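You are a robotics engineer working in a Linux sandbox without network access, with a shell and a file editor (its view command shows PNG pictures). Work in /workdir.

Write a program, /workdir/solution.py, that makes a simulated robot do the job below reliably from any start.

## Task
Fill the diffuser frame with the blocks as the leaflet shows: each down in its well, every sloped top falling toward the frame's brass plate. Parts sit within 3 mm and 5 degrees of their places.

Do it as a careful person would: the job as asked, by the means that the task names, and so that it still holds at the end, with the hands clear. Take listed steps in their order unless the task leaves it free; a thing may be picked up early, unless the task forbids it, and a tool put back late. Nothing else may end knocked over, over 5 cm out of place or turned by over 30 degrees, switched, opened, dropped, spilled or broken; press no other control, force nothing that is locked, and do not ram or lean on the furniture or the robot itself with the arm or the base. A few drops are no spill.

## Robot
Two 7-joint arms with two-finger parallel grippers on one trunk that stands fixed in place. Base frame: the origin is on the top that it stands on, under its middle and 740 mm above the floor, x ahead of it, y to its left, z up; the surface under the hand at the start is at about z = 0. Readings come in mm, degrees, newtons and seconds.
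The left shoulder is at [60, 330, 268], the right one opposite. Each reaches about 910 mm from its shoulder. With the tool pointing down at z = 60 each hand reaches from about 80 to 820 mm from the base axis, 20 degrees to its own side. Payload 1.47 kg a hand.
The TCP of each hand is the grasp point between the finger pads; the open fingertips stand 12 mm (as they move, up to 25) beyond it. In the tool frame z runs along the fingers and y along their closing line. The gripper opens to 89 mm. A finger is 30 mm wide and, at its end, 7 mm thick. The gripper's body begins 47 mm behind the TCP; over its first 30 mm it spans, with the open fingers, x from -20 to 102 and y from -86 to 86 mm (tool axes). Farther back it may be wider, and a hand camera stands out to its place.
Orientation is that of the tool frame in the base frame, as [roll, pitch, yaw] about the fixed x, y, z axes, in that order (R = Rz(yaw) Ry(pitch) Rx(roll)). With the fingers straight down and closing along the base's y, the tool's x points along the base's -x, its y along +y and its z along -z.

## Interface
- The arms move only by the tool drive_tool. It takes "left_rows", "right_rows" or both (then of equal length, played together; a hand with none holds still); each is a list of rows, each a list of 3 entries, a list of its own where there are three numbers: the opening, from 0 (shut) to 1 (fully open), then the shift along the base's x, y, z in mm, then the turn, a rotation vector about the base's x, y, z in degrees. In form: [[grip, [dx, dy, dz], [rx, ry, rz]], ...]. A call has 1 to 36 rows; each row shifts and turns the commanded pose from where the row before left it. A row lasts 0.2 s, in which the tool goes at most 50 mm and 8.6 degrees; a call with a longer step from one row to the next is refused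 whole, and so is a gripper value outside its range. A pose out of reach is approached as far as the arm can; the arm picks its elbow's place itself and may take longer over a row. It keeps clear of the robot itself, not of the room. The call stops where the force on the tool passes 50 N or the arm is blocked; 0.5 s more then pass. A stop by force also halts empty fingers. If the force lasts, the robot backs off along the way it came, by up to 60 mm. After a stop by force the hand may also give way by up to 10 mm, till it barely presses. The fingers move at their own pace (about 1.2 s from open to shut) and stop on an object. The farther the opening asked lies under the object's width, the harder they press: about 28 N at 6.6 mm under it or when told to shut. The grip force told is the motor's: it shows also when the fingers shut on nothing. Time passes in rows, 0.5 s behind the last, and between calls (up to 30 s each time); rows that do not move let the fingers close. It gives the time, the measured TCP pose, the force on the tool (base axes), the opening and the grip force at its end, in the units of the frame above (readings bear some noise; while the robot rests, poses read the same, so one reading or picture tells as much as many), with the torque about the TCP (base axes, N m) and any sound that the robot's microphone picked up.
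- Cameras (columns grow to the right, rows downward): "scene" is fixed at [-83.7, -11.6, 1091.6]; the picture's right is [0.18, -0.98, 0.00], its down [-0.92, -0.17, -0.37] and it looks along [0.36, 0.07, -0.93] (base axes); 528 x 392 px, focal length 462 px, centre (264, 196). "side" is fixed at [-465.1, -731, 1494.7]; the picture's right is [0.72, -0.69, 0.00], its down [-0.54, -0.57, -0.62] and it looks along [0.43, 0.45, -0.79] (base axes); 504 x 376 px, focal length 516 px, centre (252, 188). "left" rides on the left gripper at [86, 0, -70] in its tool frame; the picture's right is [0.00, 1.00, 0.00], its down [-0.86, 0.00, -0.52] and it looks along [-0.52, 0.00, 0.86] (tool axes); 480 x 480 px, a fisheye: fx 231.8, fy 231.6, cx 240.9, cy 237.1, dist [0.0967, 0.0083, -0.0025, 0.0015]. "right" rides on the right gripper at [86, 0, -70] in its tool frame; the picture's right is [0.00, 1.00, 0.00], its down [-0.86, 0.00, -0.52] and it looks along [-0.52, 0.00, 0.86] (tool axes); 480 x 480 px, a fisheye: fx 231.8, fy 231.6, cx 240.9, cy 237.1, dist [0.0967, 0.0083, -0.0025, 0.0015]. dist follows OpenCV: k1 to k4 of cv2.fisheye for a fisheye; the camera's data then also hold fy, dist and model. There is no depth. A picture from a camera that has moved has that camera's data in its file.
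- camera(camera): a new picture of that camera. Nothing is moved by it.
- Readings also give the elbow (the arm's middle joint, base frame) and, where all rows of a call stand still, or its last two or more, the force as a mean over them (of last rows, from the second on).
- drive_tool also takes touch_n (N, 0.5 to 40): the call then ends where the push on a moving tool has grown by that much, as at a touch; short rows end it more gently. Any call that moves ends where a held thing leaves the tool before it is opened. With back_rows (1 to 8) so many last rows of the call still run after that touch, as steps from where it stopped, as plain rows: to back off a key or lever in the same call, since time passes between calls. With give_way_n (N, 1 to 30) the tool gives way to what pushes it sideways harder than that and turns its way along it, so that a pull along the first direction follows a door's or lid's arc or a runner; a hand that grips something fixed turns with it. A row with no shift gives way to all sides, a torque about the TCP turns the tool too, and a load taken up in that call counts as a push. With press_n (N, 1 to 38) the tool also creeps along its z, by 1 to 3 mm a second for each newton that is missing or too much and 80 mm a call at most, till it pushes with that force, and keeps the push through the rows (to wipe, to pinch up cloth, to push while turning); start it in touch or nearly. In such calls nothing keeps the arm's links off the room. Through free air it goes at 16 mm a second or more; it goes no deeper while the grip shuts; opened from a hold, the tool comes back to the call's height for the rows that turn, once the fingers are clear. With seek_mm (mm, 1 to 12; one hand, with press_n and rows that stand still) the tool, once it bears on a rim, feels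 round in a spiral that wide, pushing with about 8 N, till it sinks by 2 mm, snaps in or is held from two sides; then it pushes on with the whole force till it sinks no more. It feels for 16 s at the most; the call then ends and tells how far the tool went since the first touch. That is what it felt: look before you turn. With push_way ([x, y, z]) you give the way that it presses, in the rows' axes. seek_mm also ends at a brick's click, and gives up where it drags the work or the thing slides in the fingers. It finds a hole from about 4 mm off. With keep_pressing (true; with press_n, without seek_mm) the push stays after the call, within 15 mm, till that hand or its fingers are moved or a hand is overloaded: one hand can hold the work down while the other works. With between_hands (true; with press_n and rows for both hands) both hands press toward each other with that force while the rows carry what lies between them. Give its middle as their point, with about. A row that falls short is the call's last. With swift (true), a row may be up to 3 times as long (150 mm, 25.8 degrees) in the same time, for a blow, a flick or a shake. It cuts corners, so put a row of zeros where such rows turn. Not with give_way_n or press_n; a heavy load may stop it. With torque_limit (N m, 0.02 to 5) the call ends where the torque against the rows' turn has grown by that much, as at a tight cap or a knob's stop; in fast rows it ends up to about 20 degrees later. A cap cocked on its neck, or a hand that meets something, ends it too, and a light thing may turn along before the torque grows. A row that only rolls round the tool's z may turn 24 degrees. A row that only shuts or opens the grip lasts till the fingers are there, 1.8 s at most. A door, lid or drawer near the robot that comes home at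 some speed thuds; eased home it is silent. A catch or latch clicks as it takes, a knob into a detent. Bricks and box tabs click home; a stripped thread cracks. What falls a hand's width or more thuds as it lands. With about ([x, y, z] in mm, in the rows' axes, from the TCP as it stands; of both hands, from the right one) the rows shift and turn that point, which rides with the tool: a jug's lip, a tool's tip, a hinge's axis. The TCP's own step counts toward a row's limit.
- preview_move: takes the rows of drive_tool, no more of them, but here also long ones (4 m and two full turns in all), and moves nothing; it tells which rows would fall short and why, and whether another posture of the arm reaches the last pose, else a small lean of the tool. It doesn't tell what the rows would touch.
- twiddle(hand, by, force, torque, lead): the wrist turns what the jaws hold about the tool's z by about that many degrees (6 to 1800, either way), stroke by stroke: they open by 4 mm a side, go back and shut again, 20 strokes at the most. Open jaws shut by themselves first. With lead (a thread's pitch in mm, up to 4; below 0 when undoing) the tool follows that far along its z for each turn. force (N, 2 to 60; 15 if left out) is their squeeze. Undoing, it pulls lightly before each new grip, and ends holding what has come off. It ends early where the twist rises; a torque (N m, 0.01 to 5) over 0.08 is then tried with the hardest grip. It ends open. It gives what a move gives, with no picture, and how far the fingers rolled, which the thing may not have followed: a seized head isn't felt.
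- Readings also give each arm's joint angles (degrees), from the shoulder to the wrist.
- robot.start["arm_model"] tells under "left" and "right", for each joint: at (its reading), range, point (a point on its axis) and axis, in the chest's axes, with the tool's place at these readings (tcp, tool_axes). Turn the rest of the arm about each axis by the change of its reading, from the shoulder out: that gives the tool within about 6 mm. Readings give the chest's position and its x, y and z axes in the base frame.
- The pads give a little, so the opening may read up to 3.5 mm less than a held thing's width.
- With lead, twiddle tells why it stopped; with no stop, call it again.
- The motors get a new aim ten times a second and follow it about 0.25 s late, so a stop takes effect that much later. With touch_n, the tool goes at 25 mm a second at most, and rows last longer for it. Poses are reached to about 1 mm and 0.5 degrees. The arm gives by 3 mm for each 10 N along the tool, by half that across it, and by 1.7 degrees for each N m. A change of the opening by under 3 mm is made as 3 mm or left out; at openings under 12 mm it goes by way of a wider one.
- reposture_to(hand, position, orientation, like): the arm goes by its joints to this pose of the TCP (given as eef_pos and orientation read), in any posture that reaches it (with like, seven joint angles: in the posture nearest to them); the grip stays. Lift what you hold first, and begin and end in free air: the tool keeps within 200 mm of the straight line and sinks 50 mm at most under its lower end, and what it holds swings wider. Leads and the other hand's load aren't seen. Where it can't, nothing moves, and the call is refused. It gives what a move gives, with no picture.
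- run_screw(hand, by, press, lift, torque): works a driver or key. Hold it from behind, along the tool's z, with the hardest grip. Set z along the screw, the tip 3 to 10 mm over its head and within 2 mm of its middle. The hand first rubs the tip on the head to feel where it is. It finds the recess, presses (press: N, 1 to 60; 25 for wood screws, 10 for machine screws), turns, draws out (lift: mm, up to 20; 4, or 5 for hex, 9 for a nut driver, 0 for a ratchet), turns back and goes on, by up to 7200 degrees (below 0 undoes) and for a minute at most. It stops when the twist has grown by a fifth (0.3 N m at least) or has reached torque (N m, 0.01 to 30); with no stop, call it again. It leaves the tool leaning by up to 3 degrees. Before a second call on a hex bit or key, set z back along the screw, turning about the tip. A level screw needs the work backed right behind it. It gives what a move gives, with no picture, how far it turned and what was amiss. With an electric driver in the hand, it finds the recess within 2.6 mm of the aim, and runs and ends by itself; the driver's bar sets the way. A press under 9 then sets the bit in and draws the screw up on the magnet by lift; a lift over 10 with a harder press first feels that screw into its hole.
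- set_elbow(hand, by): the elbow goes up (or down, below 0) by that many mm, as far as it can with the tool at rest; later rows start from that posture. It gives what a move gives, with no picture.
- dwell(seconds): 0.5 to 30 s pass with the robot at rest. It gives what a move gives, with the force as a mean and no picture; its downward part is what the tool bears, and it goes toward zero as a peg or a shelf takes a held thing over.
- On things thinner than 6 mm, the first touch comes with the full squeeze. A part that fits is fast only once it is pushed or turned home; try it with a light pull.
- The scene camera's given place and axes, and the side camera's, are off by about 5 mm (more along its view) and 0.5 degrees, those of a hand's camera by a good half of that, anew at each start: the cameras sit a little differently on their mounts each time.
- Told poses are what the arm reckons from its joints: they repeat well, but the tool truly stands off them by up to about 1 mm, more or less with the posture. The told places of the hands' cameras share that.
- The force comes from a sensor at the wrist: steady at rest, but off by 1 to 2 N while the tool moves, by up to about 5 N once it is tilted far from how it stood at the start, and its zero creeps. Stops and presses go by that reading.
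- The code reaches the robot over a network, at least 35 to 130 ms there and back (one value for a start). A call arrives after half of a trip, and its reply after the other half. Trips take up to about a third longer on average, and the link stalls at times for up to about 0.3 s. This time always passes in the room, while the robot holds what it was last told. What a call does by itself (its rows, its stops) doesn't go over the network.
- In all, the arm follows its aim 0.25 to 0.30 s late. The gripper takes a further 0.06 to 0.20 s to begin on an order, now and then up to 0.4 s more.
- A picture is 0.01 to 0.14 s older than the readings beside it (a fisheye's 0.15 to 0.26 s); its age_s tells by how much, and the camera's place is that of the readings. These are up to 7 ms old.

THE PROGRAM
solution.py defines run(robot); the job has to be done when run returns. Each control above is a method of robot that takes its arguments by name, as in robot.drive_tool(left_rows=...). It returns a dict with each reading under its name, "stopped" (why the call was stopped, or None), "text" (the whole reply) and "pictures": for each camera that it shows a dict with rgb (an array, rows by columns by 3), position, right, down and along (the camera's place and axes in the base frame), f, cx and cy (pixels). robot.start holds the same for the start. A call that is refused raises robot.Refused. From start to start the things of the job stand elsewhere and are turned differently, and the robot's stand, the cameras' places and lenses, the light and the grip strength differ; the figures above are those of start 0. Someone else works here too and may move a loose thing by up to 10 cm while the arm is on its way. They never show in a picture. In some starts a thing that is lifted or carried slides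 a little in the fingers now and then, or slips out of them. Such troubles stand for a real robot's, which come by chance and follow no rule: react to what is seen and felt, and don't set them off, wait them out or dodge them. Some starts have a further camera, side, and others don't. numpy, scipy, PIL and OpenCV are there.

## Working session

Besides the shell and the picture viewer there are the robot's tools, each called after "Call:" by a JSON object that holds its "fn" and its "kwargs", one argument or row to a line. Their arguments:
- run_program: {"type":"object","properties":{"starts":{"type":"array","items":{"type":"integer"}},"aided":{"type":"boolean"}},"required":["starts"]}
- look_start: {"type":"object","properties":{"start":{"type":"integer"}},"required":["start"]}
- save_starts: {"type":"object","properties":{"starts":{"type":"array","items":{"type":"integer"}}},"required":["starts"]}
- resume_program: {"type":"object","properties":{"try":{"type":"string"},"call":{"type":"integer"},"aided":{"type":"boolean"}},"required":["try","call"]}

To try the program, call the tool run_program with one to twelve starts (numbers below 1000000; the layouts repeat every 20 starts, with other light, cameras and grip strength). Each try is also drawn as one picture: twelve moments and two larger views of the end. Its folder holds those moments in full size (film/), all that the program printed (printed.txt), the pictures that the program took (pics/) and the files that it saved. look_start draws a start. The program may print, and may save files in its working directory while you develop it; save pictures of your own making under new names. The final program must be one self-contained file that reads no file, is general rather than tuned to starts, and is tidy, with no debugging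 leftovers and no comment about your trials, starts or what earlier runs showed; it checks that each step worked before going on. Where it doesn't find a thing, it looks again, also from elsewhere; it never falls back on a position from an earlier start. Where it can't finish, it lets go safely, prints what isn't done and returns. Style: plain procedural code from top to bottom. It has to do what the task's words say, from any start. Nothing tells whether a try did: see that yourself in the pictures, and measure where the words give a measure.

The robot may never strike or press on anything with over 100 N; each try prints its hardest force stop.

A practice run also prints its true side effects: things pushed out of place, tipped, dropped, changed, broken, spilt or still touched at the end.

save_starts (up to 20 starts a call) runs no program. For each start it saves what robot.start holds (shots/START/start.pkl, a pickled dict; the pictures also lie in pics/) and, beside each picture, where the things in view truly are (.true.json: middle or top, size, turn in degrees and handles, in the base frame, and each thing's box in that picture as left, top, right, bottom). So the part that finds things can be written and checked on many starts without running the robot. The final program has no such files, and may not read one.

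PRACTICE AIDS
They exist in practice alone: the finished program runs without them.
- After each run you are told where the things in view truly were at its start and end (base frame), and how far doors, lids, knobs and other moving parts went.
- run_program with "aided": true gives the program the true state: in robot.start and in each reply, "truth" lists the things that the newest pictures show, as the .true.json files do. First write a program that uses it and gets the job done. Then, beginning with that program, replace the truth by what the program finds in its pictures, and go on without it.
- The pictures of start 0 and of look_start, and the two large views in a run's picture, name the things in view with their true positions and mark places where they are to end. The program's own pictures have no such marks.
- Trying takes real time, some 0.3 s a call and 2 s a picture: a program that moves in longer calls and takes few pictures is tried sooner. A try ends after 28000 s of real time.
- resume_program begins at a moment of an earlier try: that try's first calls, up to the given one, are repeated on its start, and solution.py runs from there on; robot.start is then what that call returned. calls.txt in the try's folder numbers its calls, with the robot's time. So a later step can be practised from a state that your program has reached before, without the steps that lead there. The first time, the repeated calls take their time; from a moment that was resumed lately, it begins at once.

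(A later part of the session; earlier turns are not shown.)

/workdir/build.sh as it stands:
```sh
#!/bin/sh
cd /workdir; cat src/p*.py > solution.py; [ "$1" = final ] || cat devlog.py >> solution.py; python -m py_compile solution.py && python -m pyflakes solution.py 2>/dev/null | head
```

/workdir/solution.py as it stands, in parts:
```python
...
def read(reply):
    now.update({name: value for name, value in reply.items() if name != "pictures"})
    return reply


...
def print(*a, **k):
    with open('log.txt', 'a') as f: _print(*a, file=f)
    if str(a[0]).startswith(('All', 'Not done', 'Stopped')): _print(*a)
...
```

```bash
cd /workdir && cat src/p4_find.py
```

```text
# ---------------------------------------------------------------- finding things

CELL = 5.0                              # of the maps that are searched
RESTING = (6, 6, 0.01, 0.005, 0.005, 12)     # how far a first guess may be off, in mm and degrees
LOOSE = (6, 6, 6, 10, 10, 12)
CLOSE = (3, 3, 0.01, 0.005, 0.005, 5)


def hull(views, points, votes):
    """How well the views agree that the points lie inside a thing, from -1 to 1. The votes are one
    map per view: above zero on the thing, below zero where it can't be, zero where it may be hidden."""
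    total, weight = 0.0, 1.0
    for view, vote in zip(views, votes):
        pixels = project(view, points)
        seen = sample(view["depth"], pixels) > length(points - eye(view)[:3, 3])
        value = (sample(vote, pixels).T * seen.T).T
        value = np.where(value < 0, 2.5 * value, value)
        total, weight = total + value, weight + np.abs(value)
    return total / weight


def block_votes(view):
    own = np.dstack([view["evidence"][colour] for colour in COLOURS])
    votes = np.where((own < 0) & (own.max(-1, keepdims=True) > 0), 0, own)
    votes[view["depth"] < 4000, COLOURS.index("white")] = 0
    return votes.astype(np.float32)


def rectangle_means(chart, size, yaw):
    """For each cell of a map, the mean over a turned rectangle about it."""
    reach = int(np.hypot(*size) / 2 / CELL) + 1
    places = grid(*[CELL * np.arange(-reach, reach + 1)] * 2) @ turned("z", yaw)[:2, :2]
    kernel = np.clip((np.divide(size, 2) - np.abs(places)) / CELL + 0.5, 0, 1).prod(-1)
    return cv2.filter2D(chart.astype(np.float32), -1, kernel / kernel.sum(), borderType=cv2.BORDER_CONSTANT)


def best_rectangles(chart, places, size, yaws, count, border=0):
    """The places and yaws at which a rectangle covers most of a map, and its border least: (score, pose)."""
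    scores = np.array([rectangle_means(chart, size, yaw) for yaw in yaws])
    if border:
        outer = np.add(size, 2 * border)
        wide = np.array([rectangle_means(chart, outer, yaw) for yaw in yaws])
        scores = (scores - wide) * np.prod(outer) / (np.prod(outer) - np.prod(size)) / 2
    best = scores.max(0)
    peaks = np.argwhere(best == ndimage.maximum_filter(best, 7))
    peaks = sorted(map(tuple, peaks), key=lambda peak: -best[peak])[:count]
    return [(best[peak], pose(places[peak]) @ turned("z", yaws[scores[:, peak[0], peak[1]].argmax()]))
            for peak in peaks]


def desk_places():
    low, high = np.array(DESK)[:, :2] + world["mat"][:2, 3]
    return grid(np.arange(low[0], high[0], CELL), np.arange(low[1], high[1], CELL), [0.0])[:, :, 0]


def find_mat(views):
    """The grey mat on the wooden desk, or None."""
    places = grid(np.arange(-100, 900, CELL), np.arange(-750, 750, CELL), [MAT_SIZE[2]])[:, :, 0]
    votes = []
    for view in views:
        blocks = np.max([view["evidence"][colour] for colour in COLOURS], 0)
        votes.append(np.where(blocks > 0.5, 0, np.maximum(view["evidence"]["mat"], -0.4)).astype(np.float32))
    score, mat = best_rectangles(hull(views, places, votes), places, MAT_SIZE[:2], np.arange(-20, 21, 2), 1, 30)[0]
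    return mat if score > 0.12 else None


def read_leaflet(views):
    """Finds the leaflet by its panel "from above". Returns its pose and the wells' colours, if it can."""
    cells = grid(np.arange(COLUMNS) - 2.0, np.arange(ROWS) - 1.0).reshape(-1, 2)
    ring = np.array([(x, y) for x in (-2, -1.2, 1.2, 2) for y in (-1.6, 1.6)]
                    + [(x, y) for x in (-2.64, 2.64) for y in (-1, 0, 1)])
    paper = np.array([(x, -2.1) for x in (-2, -1, 1, 2)] + [(3.0, y) for y in (-1, 0, 1)])
    printed = PANEL_MIDDLE + PANEL_PITCH * np.vstack([cells, ring, paper])
    printed = carry(turned("x", LEAFLET_LEAN), np.c_[printed, np.zeros(len(printed))])
    pattern = np.repeat([0.3, -1, 1.3], [len(cells), len(ring), len(paper)])
    pattern = (pattern - pattern.mean()) / pattern.std()

    def match(leaflets):
        points, scores = carry(leaflets, printed), []
        for view in views:
            seen = in_sight(view, points)
            light = np.log(sample(view["image"], project(view, points)).max(-1) + 10)
            light = seen * (light - (seen * light).sum(-1, keepdims=True) / (seen.sum(-1, keepdims=True) + 1e-9))
            scores.append((seen.mean(-1) > 0.75) * (light * pattern).mean(-1) / (light.std(-1) + 0.1))
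        return np.array(scores)

    leaflet = behind_mat()
    for steps in ((np.arange(-300, 301, 5), np.arange(-40, 121, 5), np.arange(-12, 13, 6)),
                  (np.arange(-6, 7, 1.5), np.arange(-15, 16, 1.5), np.arange(-6, 7, 1.5))):
        offsets = grid(*steps).reshape(-1, 3)
        leaflets = leaflet @ pose(offsets * (1, 1, 0), np.radians(offsets * (0, 0, 1)))
        scores = match(leaflets)
        best = (np.maximum(scores, 0) ** 4).sum(0).argmax()
        leaflet = leaflets[best]
    points = carry(leaflet, printed[:len(cells)])
    inks = np.array([(0.1, 0.2), (0.4, 0.95), (0.85, 0.15), (-0.15, -0.3)])
    votes = np.zeros((len(cells), len(inks)))
    for view in itertools.compress(views, scores[:, best] > 0.55):
        tints = np.transpose(tint(view, sample(view["image"], project(view, points)))[:2])
        votes += in_sight(view, points)[:, None] * np.maximum(0.35 - length(tints[:, None] - inks), 0)
    colours = [COLOURS[vote.argmax()] if vote.any() else None for vote in votes]
    if any(colours.count(colour) != COUNT[colour] for colour in COLOURS):
        return {}
    return {"leaflet": leaflet, "plan": dict(zip(map(tuple, cells), colours))}


def seated_blocks():
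    return [block for block in world["blocks"] if block["well"]]


def loose_blocks():
    return [block for block in world["blocks"] if not block["well"]]


def fit_frame(guess, views):
    """Fits the frame together with the seated blocks. Returns the agreement, how much lighter than
    the opposite rim the plate's place shows, and the pose. Until the cameras are calibrated their
    views don't agree with each other, so each is then rated by itself."""
    guess = raised(guess, MAT_SIZE[2] - guess[2, 3])
    riders = [dict(block, pose=guess @ np.linalg.inv(world["frame"]) @ block["pose"]) for block in seated_blocks()]
    frame, score, _ = fit("frame", guess, views, RESTING, riders=riders)
    shown = [frame] * len(views)
    if not mounts:
        shown, scores, counts = zip(*(fit("frame", frame, [view], (5, 5, 4, 0.5, 0.5, 1)) for view in views))
        score = np.dot(scores, counts) / (sum(counts) + 1)
    shapes = [block_solid(rider) for rider in riders]
    plate = grid(np.arange(-28, 29, 4), [-78, -75, -72], [24]).reshape(-1, 3)
    shine = []
    for side in (plate, plate * (1, -1, 1)):
        lights = [[0.0]]
        for view, points in zip(views, carry(np.array(shown), side)):
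            pixels = project(view, points[in_sight(view, points, shapes)])
            lights.append(tint(view, sample(view["image"], pixels))[2])
        shine.append(np.median(np.concatenate(lights)))
    return score, shine[0] - shine[1], frame


def find_frame(views):
    """The frame, where it was last seen or else anywhere on the desk, or None."""
    if "frame" in world:
        score, _, frame = fit_frame(world["frame"], views)
        if score > 0.33:
            return frame
    places = desk_places()
    votes = []
    for view in views:
        blocks = np.max([view["evidence"][colour] for colour in COLOURS], 0)
        votes.append(np.where(blocks > 0, 0.3, view["evidence"]["frame"]).astype(np.float32))
    chart = hull(views, places + (0, 0, MAT_SIZE[2] + 18), votes)
    fits = [fit_frame(guess @ turned("z", way), views) for way in (0, 180)
            for _, guess in best_rectangles(chart, places, FRAME_SIZE[:2], np.arange(0, 180, 3), 2, 20)]
    fits = [(score, frame) for score, shine, frame in fits if score > (0.25 if mounts else 0.48) and shine > 0.2]
    return max(fits, key=lambda pair: pair[0])[1] if fits else None


def inside_by(at, size, points):
    """How far points lie within a rectangle about a pose, seen from above."""
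    return (size[:2] / 2 - np.abs(carry(np.linalg.inv(at), points)[..., :2])).min(-1)


def ground(point, upright):
    """The height at which a block comes to rest about a point."""
    if inside_by(world["frame"], FRAME_SIZE, point[None])[0] > 0:
        return world["frame"][2, 3] + (WELL_FLOOR if upright else FRAME_SIZE[2])
    return MAT_SIZE[2] * (inside_by(world["mat"], MAT_SIZE, point[None])[0] > 0)


def well_pose(well):
    return world["frame"] @ pose((PITCH * well[0], PITCH * well[1], WELL_FLOOR))


def middle(block):
    return carry(block["pose"], MODELS[block["colour"]]["middle"][None])[0]


def centred(colour, at):
    """The pose of a block whose middle has that pose."""
    return at @ pose((0, 0, -HEIGHT[colour] / 2))


def laid_down(colour, at):
    """The nearest pose in which the block rests on a face."""
    normals = block_solid({"colour": colour, "pose": at})["normals"]
    lowest = normals[normals[:, 2].argmin()]
    axis = np.cross(lowest, (0, 0, -1))
    about = pose(middle({"colour": colour, "pose": at}))
    at = about @ pose(turn=axis * np.arccos(min(-lowest[2], 1)) / (length(axis) + 1e-9)) @ np.linalg.inv(about) @ at
    return raised(at, ground(about[:3, 3], tilt(at) < 1) - carry(at, block_corners(colour))[:, 2].min())


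def lookalikes(colour, at):
    """The poses in which a block fills nearly the same space, with its sloped top turned otherwise."""
    ends = [turned("x", 0), turned("x", 180)]
    if colour == "white":
        ends += [turned(axis, way) for axis in "xy" for way in (90, -90)]
    centre = at @ pose((0, 0, HEIGHT[colour] / 2))
    return [centred(colour, centre @ end @ turned("z", roll)) for end in ends for roll in (0, 90, 180, 270)]


def best_fit(colour, guesses, views, spread, shapes, axes=None):
    """The best of the fits from these first guesses, as (score, pose)."""
    fits = [fit(colour, guess, views, spread, shapes, axes) for guess in guesses]
    return max(((score * count / (count + 8), at) for at, score, count in fits), key=lambda pair: pair[0])


def nearest_views(views, colour, at, shapes, count=5):
    points = carry(at, MODELS[colour]["points"][::4])
    worth = [in_sight(view, points, shapes).mean() / length(eye(view)[:3, 3] - points.mean(0)) for view in views]
    return [views[index] for index in np.argsort(worth)[::-1][:count]]


def fit_block(colour, guess, views, shapes):
    """Tries the ways in which a block may lie where the guess is, flat or leaning. Returns (score, pose)."""
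    views = nearest_views(views, colour, guess, shapes)
    rough = fit(colour, laid_down(colour, guess), views, RESTING, shapes)[0]
    flat = best_fit(colour, [laid_down(colour, at) for at in lookalikes(colour, rough)], views, RESTING, shapes)
    score, at = best_fit(colour, [guess, flat[1]], views, LOOSE, shapes)
    if score < 0.3 or (flat[0] > max(0.55, score - 0.1) and length(turn_between(flat[1], at)) < 0.06):
        return flat
    score, at = best_fit(colour, lookalikes(colour, at), views, LOOSE, shapes)
    if score - 0.08 < flat[0]:
        return flat
    level = laid_down(colour, at)
    return score - 0.08, level if length(turn_between(level, at)) < 0.04 and abs(level[2, 3] - at[2, 3]) < 5 else at


def resting_guesses(colour, levels, heights, places, count):
    """Guesses for blocks that stand or lie flat, from the hull's levels at these heights."""
    standing = levels[:, :, heights < HEIGHT[colour] - 4].mean(2)
    sunk = levels[:, :, (heights > 40) & (heights < HEIGHT[colour] + 16)].mean(2)
    standing = np.where(inside_by(world["frame"], FRAME_SIZE, places) > 0, sunk, standing)
    found = best_rectangles(standing, places, (36, 36), np.arange(0, 90, 7.5), count)
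    if colour != "white":
        lying = best_rectangles(levels[:, :, heights < 36].mean(2), places, (HEIGHT[colour] - 4, 36),
                                np.arange(0, 180, 6), count)
        found += [(score, at @ turned("y", 90)) for score, at in lying]
    return [laid_down(colour, centred(colour, at)) for score, at in found if score > 0.12]


def leaning_guesses(colour, levels, heights, places, count):
    """Guesses for blocks that lean, or lie on something, about the thickest spots of the hull."""
    smooth = ndimage.gaussian_filter(levels, (10 / CELL, 10 / CELL, 1), mode="nearest")
    peaks = np.argwhere((smooth == ndimage.maximum_filter(smooth, 9)) & (smooth > 0.2))
    turns = pose(turn=Rotation.random(500, random_state=0).as_rotvec())
    inside = carry(turns, grid([-15, 15], [-15, 15], np.linspace(-1, 1, 5) * (HEIGHT[colour] / 2 - 7)).reshape(-1, 3))
    corner = np.append(places[0, 0, :2], heights[0])
    size = np.array([CELL, CELL, heights[1] - heights[0]])
    guesses = []
    for peak in sorted(map(tuple, peaks), key=lambda peak: -smooth[peak])[:count]:
        centres = np.tile(corner + size * peak, (len(turns), 1))
        for step in (16, 16, 8, 8, 4, 4, 2):
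            tries = centres + step * np.vstack([np.zeros(3), np.eye(3), -np.eye(3)])[:, None]
            cells = (tries[:, :, None] + inside - corner) / size
            scores = ndimage.map_coordinates(levels, np.moveaxis(cells, -1, 0), order=1, cval=-0.5).mean(-1)
            centres = tries[scores.argmax(0), np.arange(len(turns))]
        guesses.append([centred(colour, pose(centres[k]) @ turns[k]) for k in np.argsort(-scores.max(0))[:12]])
    return guesses


def overlaps(block):
    spheres = carry_spheres(block["pose"], block_spheres(block["colour"]))
    return solid_gaps(spheres, block_solids()) < -6 or solid_gaps(spheres, [leaflet_solid()]) < -16


def missing(colour):
    held = sum(bool(arm["load"]) and arm["load"]["colour"] == colour for arm in arms.values())
    return COUNT[colour] - held - sum(block["colour"] == colour for block in world["blocks"])


def find_blocks(views):
    """Adds to the known blocks those that are missing and show in the views."""
    places, heights = desk_places(), np.arange(4.0, 185, 10)
    points = places[:, :, None] + np.outer(heights, (0, 0, 1))
    levels = hull(views, points, [block_votes(view) for view in views])
    for resting, needed in ((True, 0.52), (True, 0.4), (False, 0.36)):
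        for shape in scene_solids() + [leaflet_solid()]:
            low, high = shape["corners"].min(0) - 9, shape["corners"].max(0) + 9
            near = np.all(((places > low) & (places < high))[..., :2], -1)
            levels[near] = np.where(distance_to(shape, points[near])[..., None] < 2, -0.1, levels[near])
        found = []
        for index, colour in enumerate(COLOURS):
            if not missing(colour):
                continue
            if resting:
                guesses = resting_guesses(colour, levels[:, :, 1:, index], heights[1:], places, missing(colour) + 2)
            else:
                groups = leaning_guesses(colour, levels[..., index], heights, places, missing(colour) + 1)
                guesses = [best_fit(colour, group, nearest_views(views, colour, group[0], scene_solids()),
                                    LOOSE, scene_solids())[1] for group in groups]
            found += [fit_block(colour, guess, views, scene_solids()) + (colour,) for guess in guesses]
        for score, at, colour in sorted(found, key=lambda entry: -entry[0]):
            block = {"colour": colour, "pose": at, "well": None}
            if score > needed and missing(colour) and not overlaps(block):
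                world["blocks"].append(block)
```

```bash
cd /workdir && cat src/p5_plan.py
```

```text
# ---------------------------------------------------------------- planning a move

OPENINGS = (60.0, 50.0)                 # to take a block: the usual one, and one for tight places
RELEASE_OPENING = 50.0
DRAG_OPENING = 14.0                     # both fingertips then rest on a block's top
READY_HEIGHT = 21.0                     # of a block's foot over its place, for the last look
RELEASE_HEIGHTS = np.array([-1.0, 1, 3, 5])     # a block may slide the last bit into its well by itself
TRIES_PER_GRASP = 3
EASY = -2.0                             # a move that costs less is good enough


def all_grasps(colour):
    """Tool poses in the block's own frame, and for each the share of the pads that lies on the block."""
    top, tip = HEIGHT[colour], fingertip(2 * HALF)
    heights = np.unique(np.maximum([top - 9, top - 13, top - 19, top - 30, top / 2, 0], 16))
    leans = (0, 8, -8, 16, -16) + tuple(sign * lean for lean in range(30, 181, 15) for sign in (1, -1))[:-1]
    height, side, lean, depth = grid(heights, (0, 90, 180, 270), leans, (-8.5, -2, 6, 11, 16)).reshape(-1, 4).T
    grasps = pointing_down(np.outer(height, (0, 0, 1)), side, lean) @ pose(np.outer(depth - tip, (0, 0, 1)))
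    pads = grid(np.linspace(-13.5, 13.5, 10), (-HALF + 1, HALF - 1), tip - np.arange(1, 38, 2)).reshape(-1, 3)
    shape = solid(block_corners(colour))
    on_block = distance_to(shape, carry(grasps, pads)).reshape(len(grasps), 10, 2, -1) < 0
    share = on_block.mean((1, 3)).min(1)
    good = (share > 0.3) & (solid_gaps(carry_spheres(grasps, PALM), [shape]) > 10)
    return grasps[good], share[good]


def hover(tools, load):
    """The tool poses straight above these at which the hand and its load are at carrying height."""
    lowest = carry(tools @ load["grip"], block_corners(load["colour"]))[..., 2].min(-1)
    spheres = carry_spheres(tools, hand_spheres(OPENINGS[0]))
    return raised(tools, CARRY_Z + 4 - np.minimum(lowest, (spheres[..., 2] - spheres[..., 3]).min(-1)))


def hand_room(tools, opening, shapes):
    """The gap that the hand keeps on its way straight down to each pose; none where it points up."""
    room = np.where(tools[:, 2, 2] < -0.2, 40.0, -1)
    for lift in (0, 10, 20, 35, 50, 70, 90):
        free = room > 0
        if free.any():
            spheres = carry_spheres(raised(tools[free], lift), hand_spheres(opening))
            room[free] = np.minimum(room[free], solid_gaps(spheres, shapes))
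    return room


def way_down(hand, tool, load, opening, shapes):
    """The best posture high above a tool pose from which the arm can go straight down to it, and the
    room that the arm has to spare; None if there is no such posture."""
    q, _ = postures(hand, tool[None])
    q = q[clearance(hand, q, opening, shapes) > 0]
    if not len(q):
        return None
    path, good = follow(hand, q, np.tile(tool, (len(q), 1, 1)), np.tile(hover(tool, load), (len(q), 1, 1)))
    path = np.concatenate([q[None], path[1:-1:2], path[-1:]])
    spare, own = (clearance(hand, path.reshape(-1, 7), opening, near).reshape(len(path), -1).min(0)
                  for near in (shapes, []))
    spare = np.min([spare, clearance(hand, path[-1], opening, travel_bounds(load)),
                    clearance(hand, path[-1], OPENINGS[0], [], load)], 0)
    swivel = np.abs(path[..., 2]).max(0)
    worth = np.where(good & (spare > 0) & (swivel < 1.4), np.minimum(own, 25) - 6 * swivel, -np.inf)
    return (path[-1, worth.argmax()], own[worth.argmax()]) if np.isfinite(worth.max()) else None


def reachable(hand, tools, opening, shapes):
    """A quick test of many tool poses: can the arm take them up at all?"""
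    good = np.zeros(len(tools), bool)
    if len(tools):
        q, which = postures(hand, tools)
        good[which[clearance(hand, q, opening, shapes) > -3]] = True
    return good


def uncovered(block, at):
    """Whether a block can go straight up from a pose, or down to it, without meeting another."""
    spheres = carry_spheres(raised(at, np.arange(10, 130, 10)), block_spheres(block["colour"]))
    return solid_gaps(spheres, block_solids(block)).min() > -4


def failures(hand, tools):
    """How often this hand has failed at about these poses."""
    count = np.zeros(len(tools))
    for which, failed in world["failed"]:
        if which == hand:
            count += (length(tools[:, :3, 3] - failed[:3, 3]) < 30) & (length(turn_between(tools, failed)) < 0.3)
    return count


def plan_move(block, targets):
    """The best way to take a block to one of the targets (pose, well or None, extra cost), or None."""
    if not uncovered(block, block["pose"]):
        return None
    grasps, share = all_grasps(block["colour"])
    picks, shapes = block["pose"] @ grasps, obstacles(without=block)
    rooms = np.array([hand_room(picks, opening, shapes) for opening in OPENINGS])
    narrow = rooms[1] > rooms[0] + 2
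    narrow &= rooms[0] < 6
    room = np.where(narrow, rooms[1], rooms[0])
    lever = length((carry(picks, np.array([[0, 0, 10.0]]))[:, 0] - middle(block))[:, :2])
    cost = (narrow + tilt(picks @ turned("x", 180)) / 60 + lever / 100
            - 5 * np.minimum(share, 0.7) - np.minimum(room, 8) / 5)
    usable = np.flatnonzero(room > 2)
    options = []
    for index, (target, well, extra) in enumerate(targets):
        puts = target @ grasps[usable]
        room = hand_room(puts, RELEASE_OPENING, shapes)
        fits = room > (2 if well else 5)
        total = (cost[usable] + extra + tilt(puts @ turned("x", 180)) / (25 if well else 60)
                 + np.maximum(8 - room, 0) / 4)
        options += [(value, grasp, index) for value, grasp in zip(total[fits], usable[fits])]
    nearest_first = sorted(HANDS, key=lambda hand: length(middle(block) - arms[hand]["foot"]))
    ways, best = {}, None
    for rank, hand in enumerate(nearest_first):
        wanted = np.unique([grasp for _, grasp, _ in options]).astype(int)
        failed = failures(hand, picks)
        wanted = wanted[failed[wanted] < TRIES_PER_GRASP]
        can_pick = set(wanted[reachable(hand, picks[wanted], OPENINGS[1], shapes)])
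        left = sorted((value + 1.5 * failed[grasp] ** 2, grasp, index)
                      for value, grasp, index in options if grasp in can_pick)[:400]
        puts = np.reshape([targets[index][0] @ grasps[grasp] for _, grasp, index in left], (-1, 4, 4))
        left = list(itertools.compress(left, reachable(hand, puts, RELEASE_OPENING, shapes)))
        for value, grasp, index in left[:60]:
            value += 0.7 * rank
            if best and value > best["cost"] - 0.05:
                break
            load = {"colour": block["colour"], "grip": np.linalg.inv(grasps[grasp])}
            opening, (target, well, _) = OPENINGS[int(narrow[grasp])], targets[index]
            if (hand, grasp) not in ways:
                ways[hand, grasp] = way_down(hand, picks[grasp], load, opening, shapes)
            way = ways[hand, grasp]
            put = way and way_down(hand, target @ grasps[grasp], load, RELEASE_OPENING, shapes)
            if put:
                value += max(0, 18 - min(way[1], put[1])) / 9
                if not best or value < best["cost"]:
                    best = {"cost": value, "block": block, "hand": hand, "load": load, "opening": opening,
                            "above": way[0], "target": target, "well": well}
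    return best


def tool_over(hand, place, height):
    return raised(place, height) @ np.linalg.inv(arms[hand]["load"]["grip"])


def release_height(hand, place):
    """How low over its place the held block can go, so that the opening fingers drag no neighbour; or None."""
    room = hand_room(tool_over(hand, place, RELEASE_HEIGHTS), RELEASE_OPENING, obstacles())
    return next(iter(RELEASE_HEIGHTS[room > 3]), None)


def plan_put(hand, targets):
    """The first target that the held block can be taken to, as it sits in the fingers: (posture, pose, well)."""
    load, shapes = arms[hand]["load"], obstacles()
    for target, well, _ in targets:
        target = well_pose(well) if well else target
        height = release_height(hand, target)
        way = height and way_down(hand, tool_over(hand, target, max(height, 3)), load, RELEASE_OPENING, shapes)
        if way:
            return way[0], target, well
    raise Trouble(f"the {load['colour']} block can't be taken to its place in this grip")


def free_spots(block, lying, away_from=()):
    """Flat places for a block with room around them, best those on the mat where the hands work at ease."""
    places = desk_places()[::3, ::3].reshape(-1, 3)
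    inside = inside_by(world["mat"], MAT_SIZE, places)
    places[:, 2] = MAT_SIZE[2] * (inside > 0)
    reach = max(30.0, lying * (HEIGHT[block["colour"]] / 2 + 8))
    shapes = scene_solids(block) + room_solids(-400)
    room = np.min([distance_to(shape, places + (0, 0, 20)) for shape in shapes], 0) - reach
    from_feet = np.min([length(places - arms[hand]["foot"]) for hand in HANDS], 0)
    worth = (np.minimum(room, 90) + 25 * (inside > 0) - np.abs(from_feet - 330) / 6
             - np.abs(places[:, 1] - world["mat"][1, 3]) / 15 - length(places - middle(block)) / 25)
    low, high = np.array(DESK)[:, :2] + world["mat"][:2, 3]
    good = np.all((places[:, :2] > low + reach + 80) & (places[:, :2] < high - reach - 60), 1)
    good &= (np.abs(inside) > reach + 8) & (room > 12) & (from_feet > 130 + reach) & (length(places) > 100 + reach)
    for point in away_from:
        good &= length((places - point)[:, :2]) > 150
    for _, failed in world["failed"]:
        worth -= 40 * (length((places - failed[:3, 3])[:, :2]) < 60)
    spots = []
    while len(spots) < 4 and good.any():
        spots.append(places[np.where(good, worth, -np.inf).argmax()])
        good &= length(places - spots[-1]) > 100
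    return spots


def open_wells(colour):
    taken = [block["well"] for block in world["blocks"]]
    return [well for well, wanted in world["plan"].items() if wanted == colour and well not in taken]


def well_targets(block):
    return [(well_pose(well), well, length(well_pose(well)[:3, 3] - middle(block)) / 400)
            for well in open_wells(block["colour"]) if uncovered(block, well_pose(well))]


def standing_targets(spot):
    return [(pose(spot) @ turned("z", yaw), None, 0.3 if yaw % 90 else 0) for yaw in range(0, 360, 45)]


def lying_targets(colour, spot, yaw):
    at = pose(spot + (0, 0, HALF)) @ turned("z", yaw) @ turned("y", -90)
    return [(centred(colour, at @ turned("z", roll)), None, 0) for roll in (0, 90, 180, 270)]


def aside_targets(block, away_from=()):
    """Poses in free places, standing or lying."""
    targets = [target for spot in free_spots(block, False, away_from)[:2] for target in standing_targets(spot)]
    for spot, yaw in itertools.product(free_spots(block, True, away_from)[:2], (0, 90, 180, 270)):
        targets += [(at, None, 1.5) for at, _, _ in lying_targets(block["colour"], spot, yaw)]
    return targets


def cheapest(moves):
    """The first of the moves that is easy, or else the best of them; None if there is none."""
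    found = []
    for move in filter(None, moves):
        if move["cost"] < EASY:
            return move
        found.append(move)
    return min(found, key=lambda move: move["cost"], default=None)


def followed_by(next_step, move):
    """The move, rated by the harder of itself and the next step; None if either can't be made."""
    if not move:
        return None
    block, here = move["block"], move["block"]["pose"]
    block["pose"] = move["target"]
    sequel = next_step(block)
    block["pose"] = here
    return sequel and dict(move, cost=max(move["cost"], sequel["cost"]))


def into_well(block):
    ready = block["colour"] == next_colour() and tilt(block["pose"]) < 45
    return plan_move(block, well_targets(block)) if ready else None


def stand_up(block):
    """A move that stands a block where it can be taken into its well."""
    moves = (plan_move(block, standing_targets(spot)) for spot in free_spots(block, False))
    due = block["colour"] == next_colour()
    return cheapest(followed_by(into_well, move) if due else move for move in moves)


def lay_handy(block):
    """A move that lays a block where it can be stood up."""
    ways = itertools.product(free_spots(block, True), (0, 90, -90, 180))
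    moves = (plan_move(block, lying_targets(block["colour"], spot, yaw)) for spot, yaw in ways)
    return cheapest(followed_by(stand_up, move) for move in moves)


def set_aside(block, away_from=()):
    return plan_move(block, aside_targets(block, away_from))


def off_frame(block):
    return cheapest(step(block) for step in (stand_up, set_aside))


def make_room(block):
    """A move that takes away a neighbour, seated or not, that keeps the hand from a block."""
    blocks = world["blocks"]
    near = sorted(blocks, key=lambda known: length((middle(known) - middle(block))[:2]))[1:8]
    for group in itertools.chain(*(itertools.combinations(near, count) for count in (1, 2, len(near)))):
        world["blocks"] = [known for known in blocks if not any(known is member for member in group)]
        helps = set_aside(block)
        world["blocks"] = blocks
        for neighbour in group if helps else ():
            move = off_frame(neighbour)
            if move:
                return move
    return None


def free_shifts(block):
    """Shifts along the desk that a block can make without meeting anything, or nearing the desk's edge."""
    feet = np.vstack([POST] + [arms[hand]["links"][0] for hand in HANDS])
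    shapes = room_solids(-400) + scene_solids(block) + [mat_solid()]
    spheres = carry_spheres(raised(block["pose"], 2), block_spheres(block["colour"]))
    low, high = np.array(DESK)[:, :2] + world["mat"][:2, 3]
    for distance, heading in itertools.product((45, 25, 80, 130), np.radians(np.arange(0, 360, 22.5))):
        shift = distance * np.array([np.cos(heading), np.sin(heading), 0])
        swept = carry_spheres(pose(np.linspace(0, shift, 9)), spheres)
        gaps = np.minimum(solid_gaps(swept, shapes), sphere_gaps(swept, feet))
        end = (middle(block) + shift)[:2]
        if gaps.min() > min(gaps[0], 1) - 0.5 and np.all((end > low + 60) & (end < high - 60)):
            yield shift


def touches(block):
    """Some (hand, tool pose) that put the fingertips' lowest edge on the middle of a block's top."""
    shapes = obstacles(without=block)
    line = middle(block) + np.outer(np.arange(80), (0, 0, 1))
    top = line[np.argmax(distance_to(block_solid(block), line) > 0)]
    lean, yaw = grid((0, 15, 30, 45, 60), np.arange(0, 360, 15)).reshape(-1, 2).T
    tools = pointing_down(top, yaw, lean) @ pose(np.outer(lean > 0, (15, 0, 0)) - (0, 0, fingertip(DRAG_OPENING)))
    tools = tools[hand_room(tools, DRAG_OPENING, shapes) > 4]
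    found = [(hand, tool) for hand in HANDS for tool in tools[reachable(hand, tools, DRAG_OPENING, shapes)]]
    return sorted(found, key=lambda pair: failures(pair[0], pair[1][None])[0])[:16]


def plan_drag(block):
    """A way to draw a block, with the fingertips on its top, to where it can be taken; or None.
    They press behind its middle, so that it slides rather than tips."""
    options, shapes = touches(block), obstacles(without=block)
    for shift in free_shifts(block) if options else ():
        if not followed_by(set_aside, {"block": block, "target": pose(shift) @ block["pose"], "cost": 0}):
            continue
        for behind, (hand, tool) in itertools.product((9, 2), options):
            path = pose(np.linspace(0, shift, 4) - behind * shift / length(shift)) @ tool
            load = {"colour": block["colour"], "grip": np.linalg.inv(path[0]) @ block["pose"]}
            ways = list(itertools.takewhile(bool, (way_down(hand, at, load, DRAG_OPENING, shapes) for at in path)))
            if len(ways) == len(path):
                return {"block": block, "hand": hand, "opening": DRAG_OPENING, "above": ways[0][0],
                        "tool": path[0], "shift": shift}
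    return None


def next_colour():
    return next((colour for colour in COLOURS if open_wells(colour)), None)


def astray(block):
    """Whether a loose block lies on the frame, or was found to be hemmed in beside it."""
    return block.get("hemmed") or inside_by(world["frame"], FRAME_SIZE, middle(block)[None])[0] > -HALF


def next_move():
    """First clears the frame of stray blocks. Then takes a block of the colour that is due into its well,
    by way of another place if need be; failing that, clears away a block that is in the way."""
    loose = loose_blocks()
    strays = list(filter(astray, loose))
    for step, block in itertools.product((into_well, off_frame, make_room), strays):
        move = step(block)
        if move:
            return move
    due = sorted((block for block in loose if block["colour"] == next_colour()),
                 key=lambda block: (tilt(block["pose"]) > 8, length(middle(block) - world["frame"][:3, 3])))
    for step, block in itertools.product((into_well, stand_up, lay_handy), due):
        move = step(block)
        if move:
            return move
    if not due:
        return None
    needed = np.array([middle(block) for block in due] + [target[:3, 3] for target, _, _ in well_targets(due[0])])
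    gaps = [length((needed - middle(block))[:, :2]).min() for block in loose]
    for index in np.argsort(gaps):
        move = 0 < gaps[index] < 145 and set_aside(loose[index], needed)
        if move:
            return move
    for block in due:
        block["hemmed"] = True
    return next(filter(None, map(make_room, due)), None)
```

```bash
cd /workdir && cat src/p6_job.py
```

```text
# ---------------------------------------------------------------- looking round

def find_desk(robot):
    """Finds the mat, which tells where the desk and the walls are."""
    views = [make_view(camera, picture) for camera, picture in robot.start["pictures"].items()]
    for _ in range(3):
        mat = find_mat(views)
        if mat is not None:
            world["mat"] = mat
            return
        for hand in HANDS:
            drive(robot, hand, turned("z", 10 * (hand == "left") - 5) @ raised(tool_pose(hand), 30), touch_n=10)
            arms[hand]["rest"] = posture(hand)
        views = [look(robot, camera) for camera in robot.start["pictures"]]
    raise Trouble("the mat is not to be seen")


def viewpoints(hand):
    """Poses from which a hand's camera takes in the desk and the leaflet, each with some alternatives."""
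    centre = pose(world["mat"][:3, 3] * (1, 1, 0))
    goals = [around_foot(hand, [-30, -20, -10, 0], 260, 280), around_foot(hand, [20, 30], 370, 290),
             around_foot(hand, [65, 55], 300, 280)]
    for yaw, ahead, height, lean in ((90, -10, 210, 0), (165, 30, 190, 0), (-10, 0, 240, -15)):
        goal = centre @ turned("z", yaw * arms[hand]["side"]) @ pointing_down((ahead, 0, height), 0, lean)
        goals.append(raised(goal, np.array([0, 40])))
    if hand == "right" and "plan" not in world:
        goals.append(centre @ pointing_down([(20, -100, 200), (20, -100, 240)], 180, -15))
    return goals


def tour(robot):
    """Pictures from all round. Each tour after the first looks from somewhat other places."""
    world["tours"] += 1
    random = np.random.default_rng(world["tours"])
    views = []
    for hand in sorted(HANDS, key=lambda hand: -np.abs(posture(hand) - arms[hand]["rest"]).max()):
        for goals in viewpoints(hand):
            if world["tours"] > 1:
                aside = pose(random.uniform(-70, 70, (3, 3)) * (1, 1, 0.3)) @ goals[0]
                goals = np.concatenate([aside @ turned("z", random.uniform(-30, 30, 3)), goals])
            try:
                travel_to(robot, hand, goals)
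            except Trouble:
                continue
            views.append(look(robot, hand))
    return views


def set_frame(frame):
    """The seated blocks go with the frame."""
    world["frame"] = frame
    for block in seated_blocks():
        block["pose"] = well_pose(block["well"])


def well_of(block):
    """The well of its colour in which a block sits as it should, or None."""
    for well in open_wells(block["colour"]):
        proper = dict(block, pose=well_pose(well))
        if length(middle(block) - middle(proper)) < 4 and length(turn_between(block["pose"], proper["pose"])) < 0.1:
            return well
    return None


def gone(block, views):
    """Whether the views show something else where a block was last known to be."""
    corners = carry(block["pose"], block_corners(block["colour"]))
    faces = corners[FACE_CORNERS]
    points = (0.6 * faces + 0.4 * faces.mean(1, keepdims=True)).reshape(-1, 3)
    shapes = scene_solids() + [leaflet_solid()]
    votes = [sample(view["evidence"][block["colour"]], project(view, points[in_sight(view, points, shapes)]))
             for view in views if length(eye(view)[:3, 3] - points.mean(0)) < 450]
    votes = np.concatenate(votes + [[]])
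    return len(votes) > 3 and np.mean(votes > -0.5) < 0.5


def forget(block):
    world["blocks"] = [known for known in world["blocks"] if known is not block]


def confirm(block, views):
    """Whether new views show a block where it was known to be, with its top sloping as it did.
    Corrects the pose of a loose block by them."""
    colour, shapes = block["colour"], scene_solids(block)
    views = nearest_views(views, colour, block["pose"], shapes)
    at, score, count = fit(colour, block["pose"], views, CLOSE, shapes)
    rolled = best_fit(colour, block["pose"] @ turned("z", [90, 180, 270]), views, CLOSE, shapes)[0]
    if gone(block, views) or (count > 20 and score < max(0.25, rolled - 0.1)):
        return False
    if not block["well"]:
        block["pose"] = at
    return True


def check_upright(block, views):
    """A seated block that has been tipped, and is stuck like that in its well, counts as loose again."""
    colour, shapes = block["colour"], scene_solids(block)
    views = nearest_views(views, colour, block["pose"], shapes)
    score, at = best_fit(colour, [block["pose"]], views, (3, 3, 2, 5, 5, 4), shapes)
    if tilt(at) > 5 and score > best_fit(colour, [block["pose"]], views, CLOSE, shapes)[0] + 0.13:
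        block.update(pose=at, well=None)


def find_again(block, views):
    """Whether a loose block is still about where it was, in whatever way it lies there."""
    score, block["pose"] = fit_block(block["colour"], block["pose"], views, scene_solids(block))
    return score > 0.33 and not gone(block, views)


def survey(robot):
    """Finds the frame, the leaflet's plan and the blocks, or checks what is known of them."""
    for _ in range(3):
        views = tour(robot)
        frame = find_frame(views)
        if frame is None:
            continue
        set_frame(frame)
        if "plan" not in world:
            calibrate(views)
            guesses = world["mat"] @ pose(grid([-12, 0, 12], [-12, 0, 12], [0]).reshape(-1, 3))
            world["mat"] = best_fit("mat", guesses, views, RESTING, ())[1]
            world.update(read_leaflet(views))
            if "plan" not in world:
                continue
            find_blocks(views)
            calibrate(views)
        for block in seated_blocks():
            check_upright(block, views)
        for block in world["blocks"]:
            if not (confirm if block["well"] else find_again)(block, views):
                forget(block)
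        if any(map(missing, COLOURS)):
            find_blocks(views)
        for block in world["blocks"]:
            block["well"] = block["well"] or well_of(block)
        if not any(map(missing, COLOURS)):
            return
    if "plan" not in world:
        raise Trouble("the frame and the leaflet are not to be seen")


# ---------------------------------------------------------------- handling a block

def holding(hand):
    return abs(now[hand + "_gripper_width"] - 2 * HALF) < 6


def lower(robot, hand, goal):
    """Goes down to a pose, and gives up at a touch that comes well before it."""
    stopped = drive(robot, hand, goal, step=10, touch_n=8)
    short = length(tool_pose(hand)[:3, 3] - goal[:3, 3])
    if stopped and short > 6:
        raise Trouble(f"the {hand} hand did not get down: {stopped}")
    if not stopped and short > 4:
        raise NoWay(f"the {hand} hand does not reach down there")


def approach(robot, move):
    """Takes the hand high over a block. Its fingers get there no wider open than the move was planned for."""
    hand, opening = move["hand"], move["opening"]
    if arms[hand]["opening"] > opening:
        set_fingers(robot, hand, opening)
    travel(robot, hand, move["above"])
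    if arms[hand]["opening"] < opening:
        set_fingers(robot, hand, opening)


def pick(robot, move):
    """Takes a block up, looking at it and its neighbours twice on the way down."""
    hand, block, grasp = move["hand"], move["block"], np.linalg.inv(move["load"]["grip"])
    near = [known for known in loose_blocks() if length(middle(known) - middle(block)) < 170]
    approach(robot, move)
    views = []
    for last_look in (False, True):
        views.append(look(robot, hand))
        if any(gone(known, views[-1:]) for known in near) or not confirm(block, views):
            raise Trouble(f"the {block['colour']} block or one near it is not where it was")
        tool = block["pose"] @ grasp
        fingers = carry_spheres(tool, finger_spheres(move["opening"]))
        clear = block_solid(block)["corners"][:, 2].max() + 15 - (fingers[:, 2] - fingers[:, 3]).min()
        drive(robot, hand, raised(tool, tool_pose(hand)[2, 3] - tool[2, 3]))
        lower(robot, hand, raised(tool, 0 if last_look else clear))
    set_fingers(robot, hand, 0)
    if not holding(hand):
        raise Trouble(f"the fingers did not shut on the {block['colour']} block")
    forget(block)
    arms[hand]["load"] = dict(move["load"])
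    rise(robot, hand)


def held_block(hand):
    load = arms[hand]["load"]
    return {"colour": load["colour"], "pose": tool_pose(hand) @ load["grip"], "well": None}


def allow_for_shade(view, block):
    """The view, with white taken to be as yellow as a held block shows: the desk lights its shaded side."""
    points = 0.4 * block_solid(block)["corners"] + 0.6 * middle(block)
    yellow = tint(view, sample(view["image"], project(view, points)))[1]
    return dict(view, evidence=evidence(view, np.clip(np.percentile(yellow, 70) + 0.045, YELLOWEST_WHITE, 0.35)))


def measure_grip(hand, view):
    """Finds how the block sits in the fingers now. Returns how far it has slid, or None if that is not to be seen."""
    load, tool = arms[hand]["load"], tool_pose(hand)
    colour, before = load["colour"], tool @ load["grip"]
    spread, shapes = (5, 1.5, 5, 0.4, 6, 0.4), scene_solids()
    view = allow_for_shade(view, held_block(hand))

    def slid(at):
        return length(carry(at, block_corners(colour)) - carry(before, block_corners(colour))).max()

    slides = grid(np.arange(-24, 25, 8), [0], np.arange(-8, 33, 8), [0], [-14, 0, 14], [0]).reshape(-1, 6)
    fits = [best_fit(colour, [tool @ twisted(slide) @ load["grip"]], [view], spread, shapes, tool)
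            for slide in slides if length(slide[:3]) < 35]
    score, at = max(fits, key=lambda pair: pair[0] - slid(pair[1]) / 300 - max(0, (pair[1] - before)[2, 3]) / 150)
    otherwise = best_fit(colour, lookalikes(colour, at)[1:], [view], spread, shapes, tool)
    if otherwise[0] > max(score + 0.1, 0.5):
        score, at = otherwise
    if score < 0.28:
        return None
    load["grip"] = np.linalg.inv(tool) @ at
    return slid(at)


def follow_frame(hand, view):
    """Finds the frame again in a view from over it. Returns how far it has moved."""
    before = world["frame"]
    shapes = [block_solid(block) for block in loose_blocks() + [held_block(hand)]]
    frame, score, _ = fit("frame", before, [view], (4, 4, 1, 0.005, 0.005, 2), shapes, riders=seated_blocks())
    if score < 0.25:
        raise Trouble("the frame is not where it was")
    set_frame(frame)
    return length(frame[:3, 3] - before[:3, 3])


def all_as_planned(robot, hand, well):
    """Measures the held block and, over a well, the frame. Returns whether they have stayed near their places."""
    view = look(robot, hand)
    if not holding(hand):
        raise Trouble(f"the block slipped out of the {hand} hand")
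    slid = measure_grip(hand, view)
    if not well:
        return slid is None or slid < 8
    return slid is not None and slid + follow_frame(hand, view) < 8


def height_over(hand, place):
    return held_block(hand)["pose"][2, 3] - place[2, 3]


def bring_down(robot, hand, target, well):
    """Lowers the held block to its place, taking aim high over it and again before its foot goes out
    of sight between its neighbours. Returns whether it got there."""
    tops = [shape["corners"][:, 2].max() - target[2, 3] for shape in block_solids()
            if length((shape["corners"].mean(0) - target[:3, 3])[:2]) < 1.2 * PITCH]
    for height in (max(tops + [READY_HEIGHT]), READY_HEIGHT):
        if not all_as_planned(robot, hand, well):
            return False
        place = well_pose(well) if well else target
        drive(robot, hand, tool_over(hand, place, height_over(hand, place)), touch_n=8)
        if drive(robot, hand, tool_over(hand, place, height), step=10, touch_n=6):
            return False
    height = release_height(hand, place)
    if height is None:
        return False
    drive(robot, hand, tool_over(hand, place, height), step=2, touch_n=16 if well else 5)
    return holding(hand) and height_over(hand, place) < RELEASE_HEIGHTS[-1] + 2


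def put(robot, hand, targets):
    """Sets the held block down at the first of the targets that it can be taken to, and checks it there."""
    for _ in range(6):
        above, target, well = plan_put(hand, targets)
        travel(robot, hand, above)
        if bring_down(robot, hand, target, well):
            break
    else:
        world["failed"].append((hand, tool_pose(hand)))
        raise Trouble("the block does not go down into its place")
    block = dict(held_block(hand), pose=well_pose(well) if well else target)
    let_go(robot, hand)
    world["blocks"].append(block)
    if not confirm(block, [look(robot, hand)]):
        forget(block)
        raise Trouble(f"the {block['colour']} block did not stay where it was put")
    block["well"] = well_of(block)
    set_frame(world["frame"])


def let_go(robot, hand):
    arms[hand]["load"] = None
    if arms[hand]["opening"] < RELEASE_OPENING:
        set_fingers(robot, hand, np.clip(now[hand + "_gripper_width"] + 10, RELEASE_OPENING, FULL_OPENING))
    rise(robot, hand)


def get_clear(robot, hand):
    """After a step that did not work: sets down what the hand still holds, and goes up."""
    try:
        if arms[hand]["load"] and holding(hand):
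            put(robot, hand, aside_targets(held_block(hand)))
    except (Trouble, robot.Refused):
        if arms[hand]["load"] and holding(hand):
            drive(robot, hand, raised(tool_pose(hand), -tool_pose(hand)[2, 3]), step=5, touch_n=5)
    let_go(robot, hand)


def drag(robot, move):
    """Draws a block along the desk under the fingertips. It has to be looked for anew afterwards."""
    hand, tool = move["hand"], move["tool"]
    world["failed"].append((hand, tool))
    approach(robot, move)
    if gone(move["block"], [look(robot, hand)]):
        return
    try:
        lower(robot, hand, raised(tool, 12))
        if drive(robot, hand, raised(tool, -8), step=2, touch_n=4):
            forget(move["block"])
            drive(robot, hand, pose(move["shift"]) @ tool_pose(hand), step=5, press_n=8, push_way=[0, 0, -1])
    finally:
        rise(robot, hand)


# ---------------------------------------------------------------- the job

def make_move(robot, move):
    """Takes a block to its target. If that fails, notes the grasp and gets the hand clear."""
    hand = move["hand"]
    try:
        pick(robot, move)
        targets = [(move["target"], move["well"], 0)]
        put(robot, hand, targets + (well_targets(held_block(hand)) if move["well"] else []))
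    except (Trouble, robot.Refused) as trouble:
        grasp = move["block"]["pose"] @ np.linalg.inv(move["load"]["grip"])
        world["failed"] += [(hand, grasp)] * (TRIES_PER_GRASP if isinstance(trouble, NoWay) else 1)
        get_clear(robot, hand)
        raise


def draw_out(robot):
    """Drags a block that is due out of a place where the fingers can't get round it."""
    for block in loose_blocks():
        move = block["colour"] == next_colour() and not set_aside(block) and plan_drag(block)
        if move:
            drag(robot, move)
            return


def fill_frame(robot):
    """Puts the blocks in, colour by colour, and ends once a last look round finds them all in place."""
    setbacks = 0
    for _ in range(60):
        if not next_colour():
            survey(robot)
        if not next_colour():
            return
        try:
            move = next_move()
            if not move:
                draw_out(robot)
                raise Trouble(f"no {next_colour()} block could be taken where it was")
            make_move(robot, move)
            setbacks = 0 if move["well"] else setbacks
        except (Trouble, robot.Refused) as trouble:
            setbacks += 1
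            if setbacks > 8:
                raise
            print(f"Looking again: {trouble}")
            survey(robot)


def report():
    seated = [block["colour"] for block in seated_blocks()]
    left = [f"{COUNT[colour] - seated.count(colour)} {colour}" for colour in COLOURS
            if seated.count(colour) < COUNT[colour]]
    if left:
        print(f"Not done: these blocks are not in their wells: {', '.join(left)}.")
    else:
        print("All blocks are in their wells.")


def run(robot):
    for state in (now, arms, mounts, neutrals, world):
        state.clear()
    world.update(blocks=[], failed=[], tours=0)
    read(robot.start)
    for hand in HANDS:
        set_up_arm(robot, hand)
    try:
        find_desk(robot)
        for hand in HANDS:
            park(robot, hand)
        survey(robot)
        fill_frame(robot)
        for hand in HANDS:
            park(robot, hand)
    except (Trouble, robot.Refused) as trouble:
        print(f"Stopped: {trouble}")
    report()
```

```bash
cd /workdir && ./build.sh final && python - <<'E'
import ast,re,collections
src=open('solution.py').read()
t=ast.parse(src)
names=collections.Counter(n.id for n in ast.walk(t) if isinstance(n,ast.Name) and isinstance(n.ctx,ast.Load))
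tops=[]
for n in t.body:
    if isinstance(n,(ast.FunctionDef,ast.ClassDef)): tops.append(n.name)
    elif isinstance(n,ast.Assign):
        for x in ast.walk(n):
            if isinstance(x,ast.Name) and isinstance(x.ctx,ast.Store): tops.append(x.id)
    elif isinstance(n,(ast.Import,ast.ImportFrom)):
        tops+= [(a.asname or a.name) for a in n.names]
print('unused top:',[n for n in tops if names[n]==0])
for f in [n for n in ast.walk(t) if isinstance(n,ast.FunctionDef)]:
    st={x.id for x in ast.walk(f) if isinstance(x,ast.Name) and isinstance(x.ctx,ast.Store)}|{a.arg for a in f.args.args}
    ld={x.id for x in ast.walk(f) if isinstance(x,ast.Name) and isinstance(x.ctx,ast.Load)}
    u=[s for s in st-ld if s!='_']
    if u: print(f.name,u)
import builtins
defined=set(tops)|set(dir(builtins))
for f in [n for n in t.body if isinstance(n,ast.FunctionDef)]:
    loc={x.id for x in ast.walk(f) if isinstance(x,ast.Name) and isinstance(x.ctx,ast.Store)}|{a.arg for x in ast.walk(f) if isinstance(x,ast.arguments) for a in x.args+x.kwonlyargs+([x.kwarg] if x.kwarg else [])+([x.vararg] if x.vararg else [])}|{x.name for x in ast.walk(f) if isinstance(x,(ast.FunctionDef,ast.ExceptHandler))}
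    und={x.id for x in ast.walk(f) if isinstance(x,ast.Name) and isinstance(x.ctx,ast.Load)}-loc-defined
    if und: print('undefined',f.name,und)
print(max(map(len,src.splitlines())), len(src.splitlines()))
print(re.findall(r'open\(|truth|pickle|log\.txt',src))
E
tail -c 200 solution.py | cat -A | tail -3; md5sum solution.py
```

```text
unused top: []
118 1917
[]
    except (Trouble, robot.Refused) as trouble:$
        print(f"Stopped: {trouble}")$
    report()$
6620bf7072585dcc8b7b7621c99c9e67  solution.py
```

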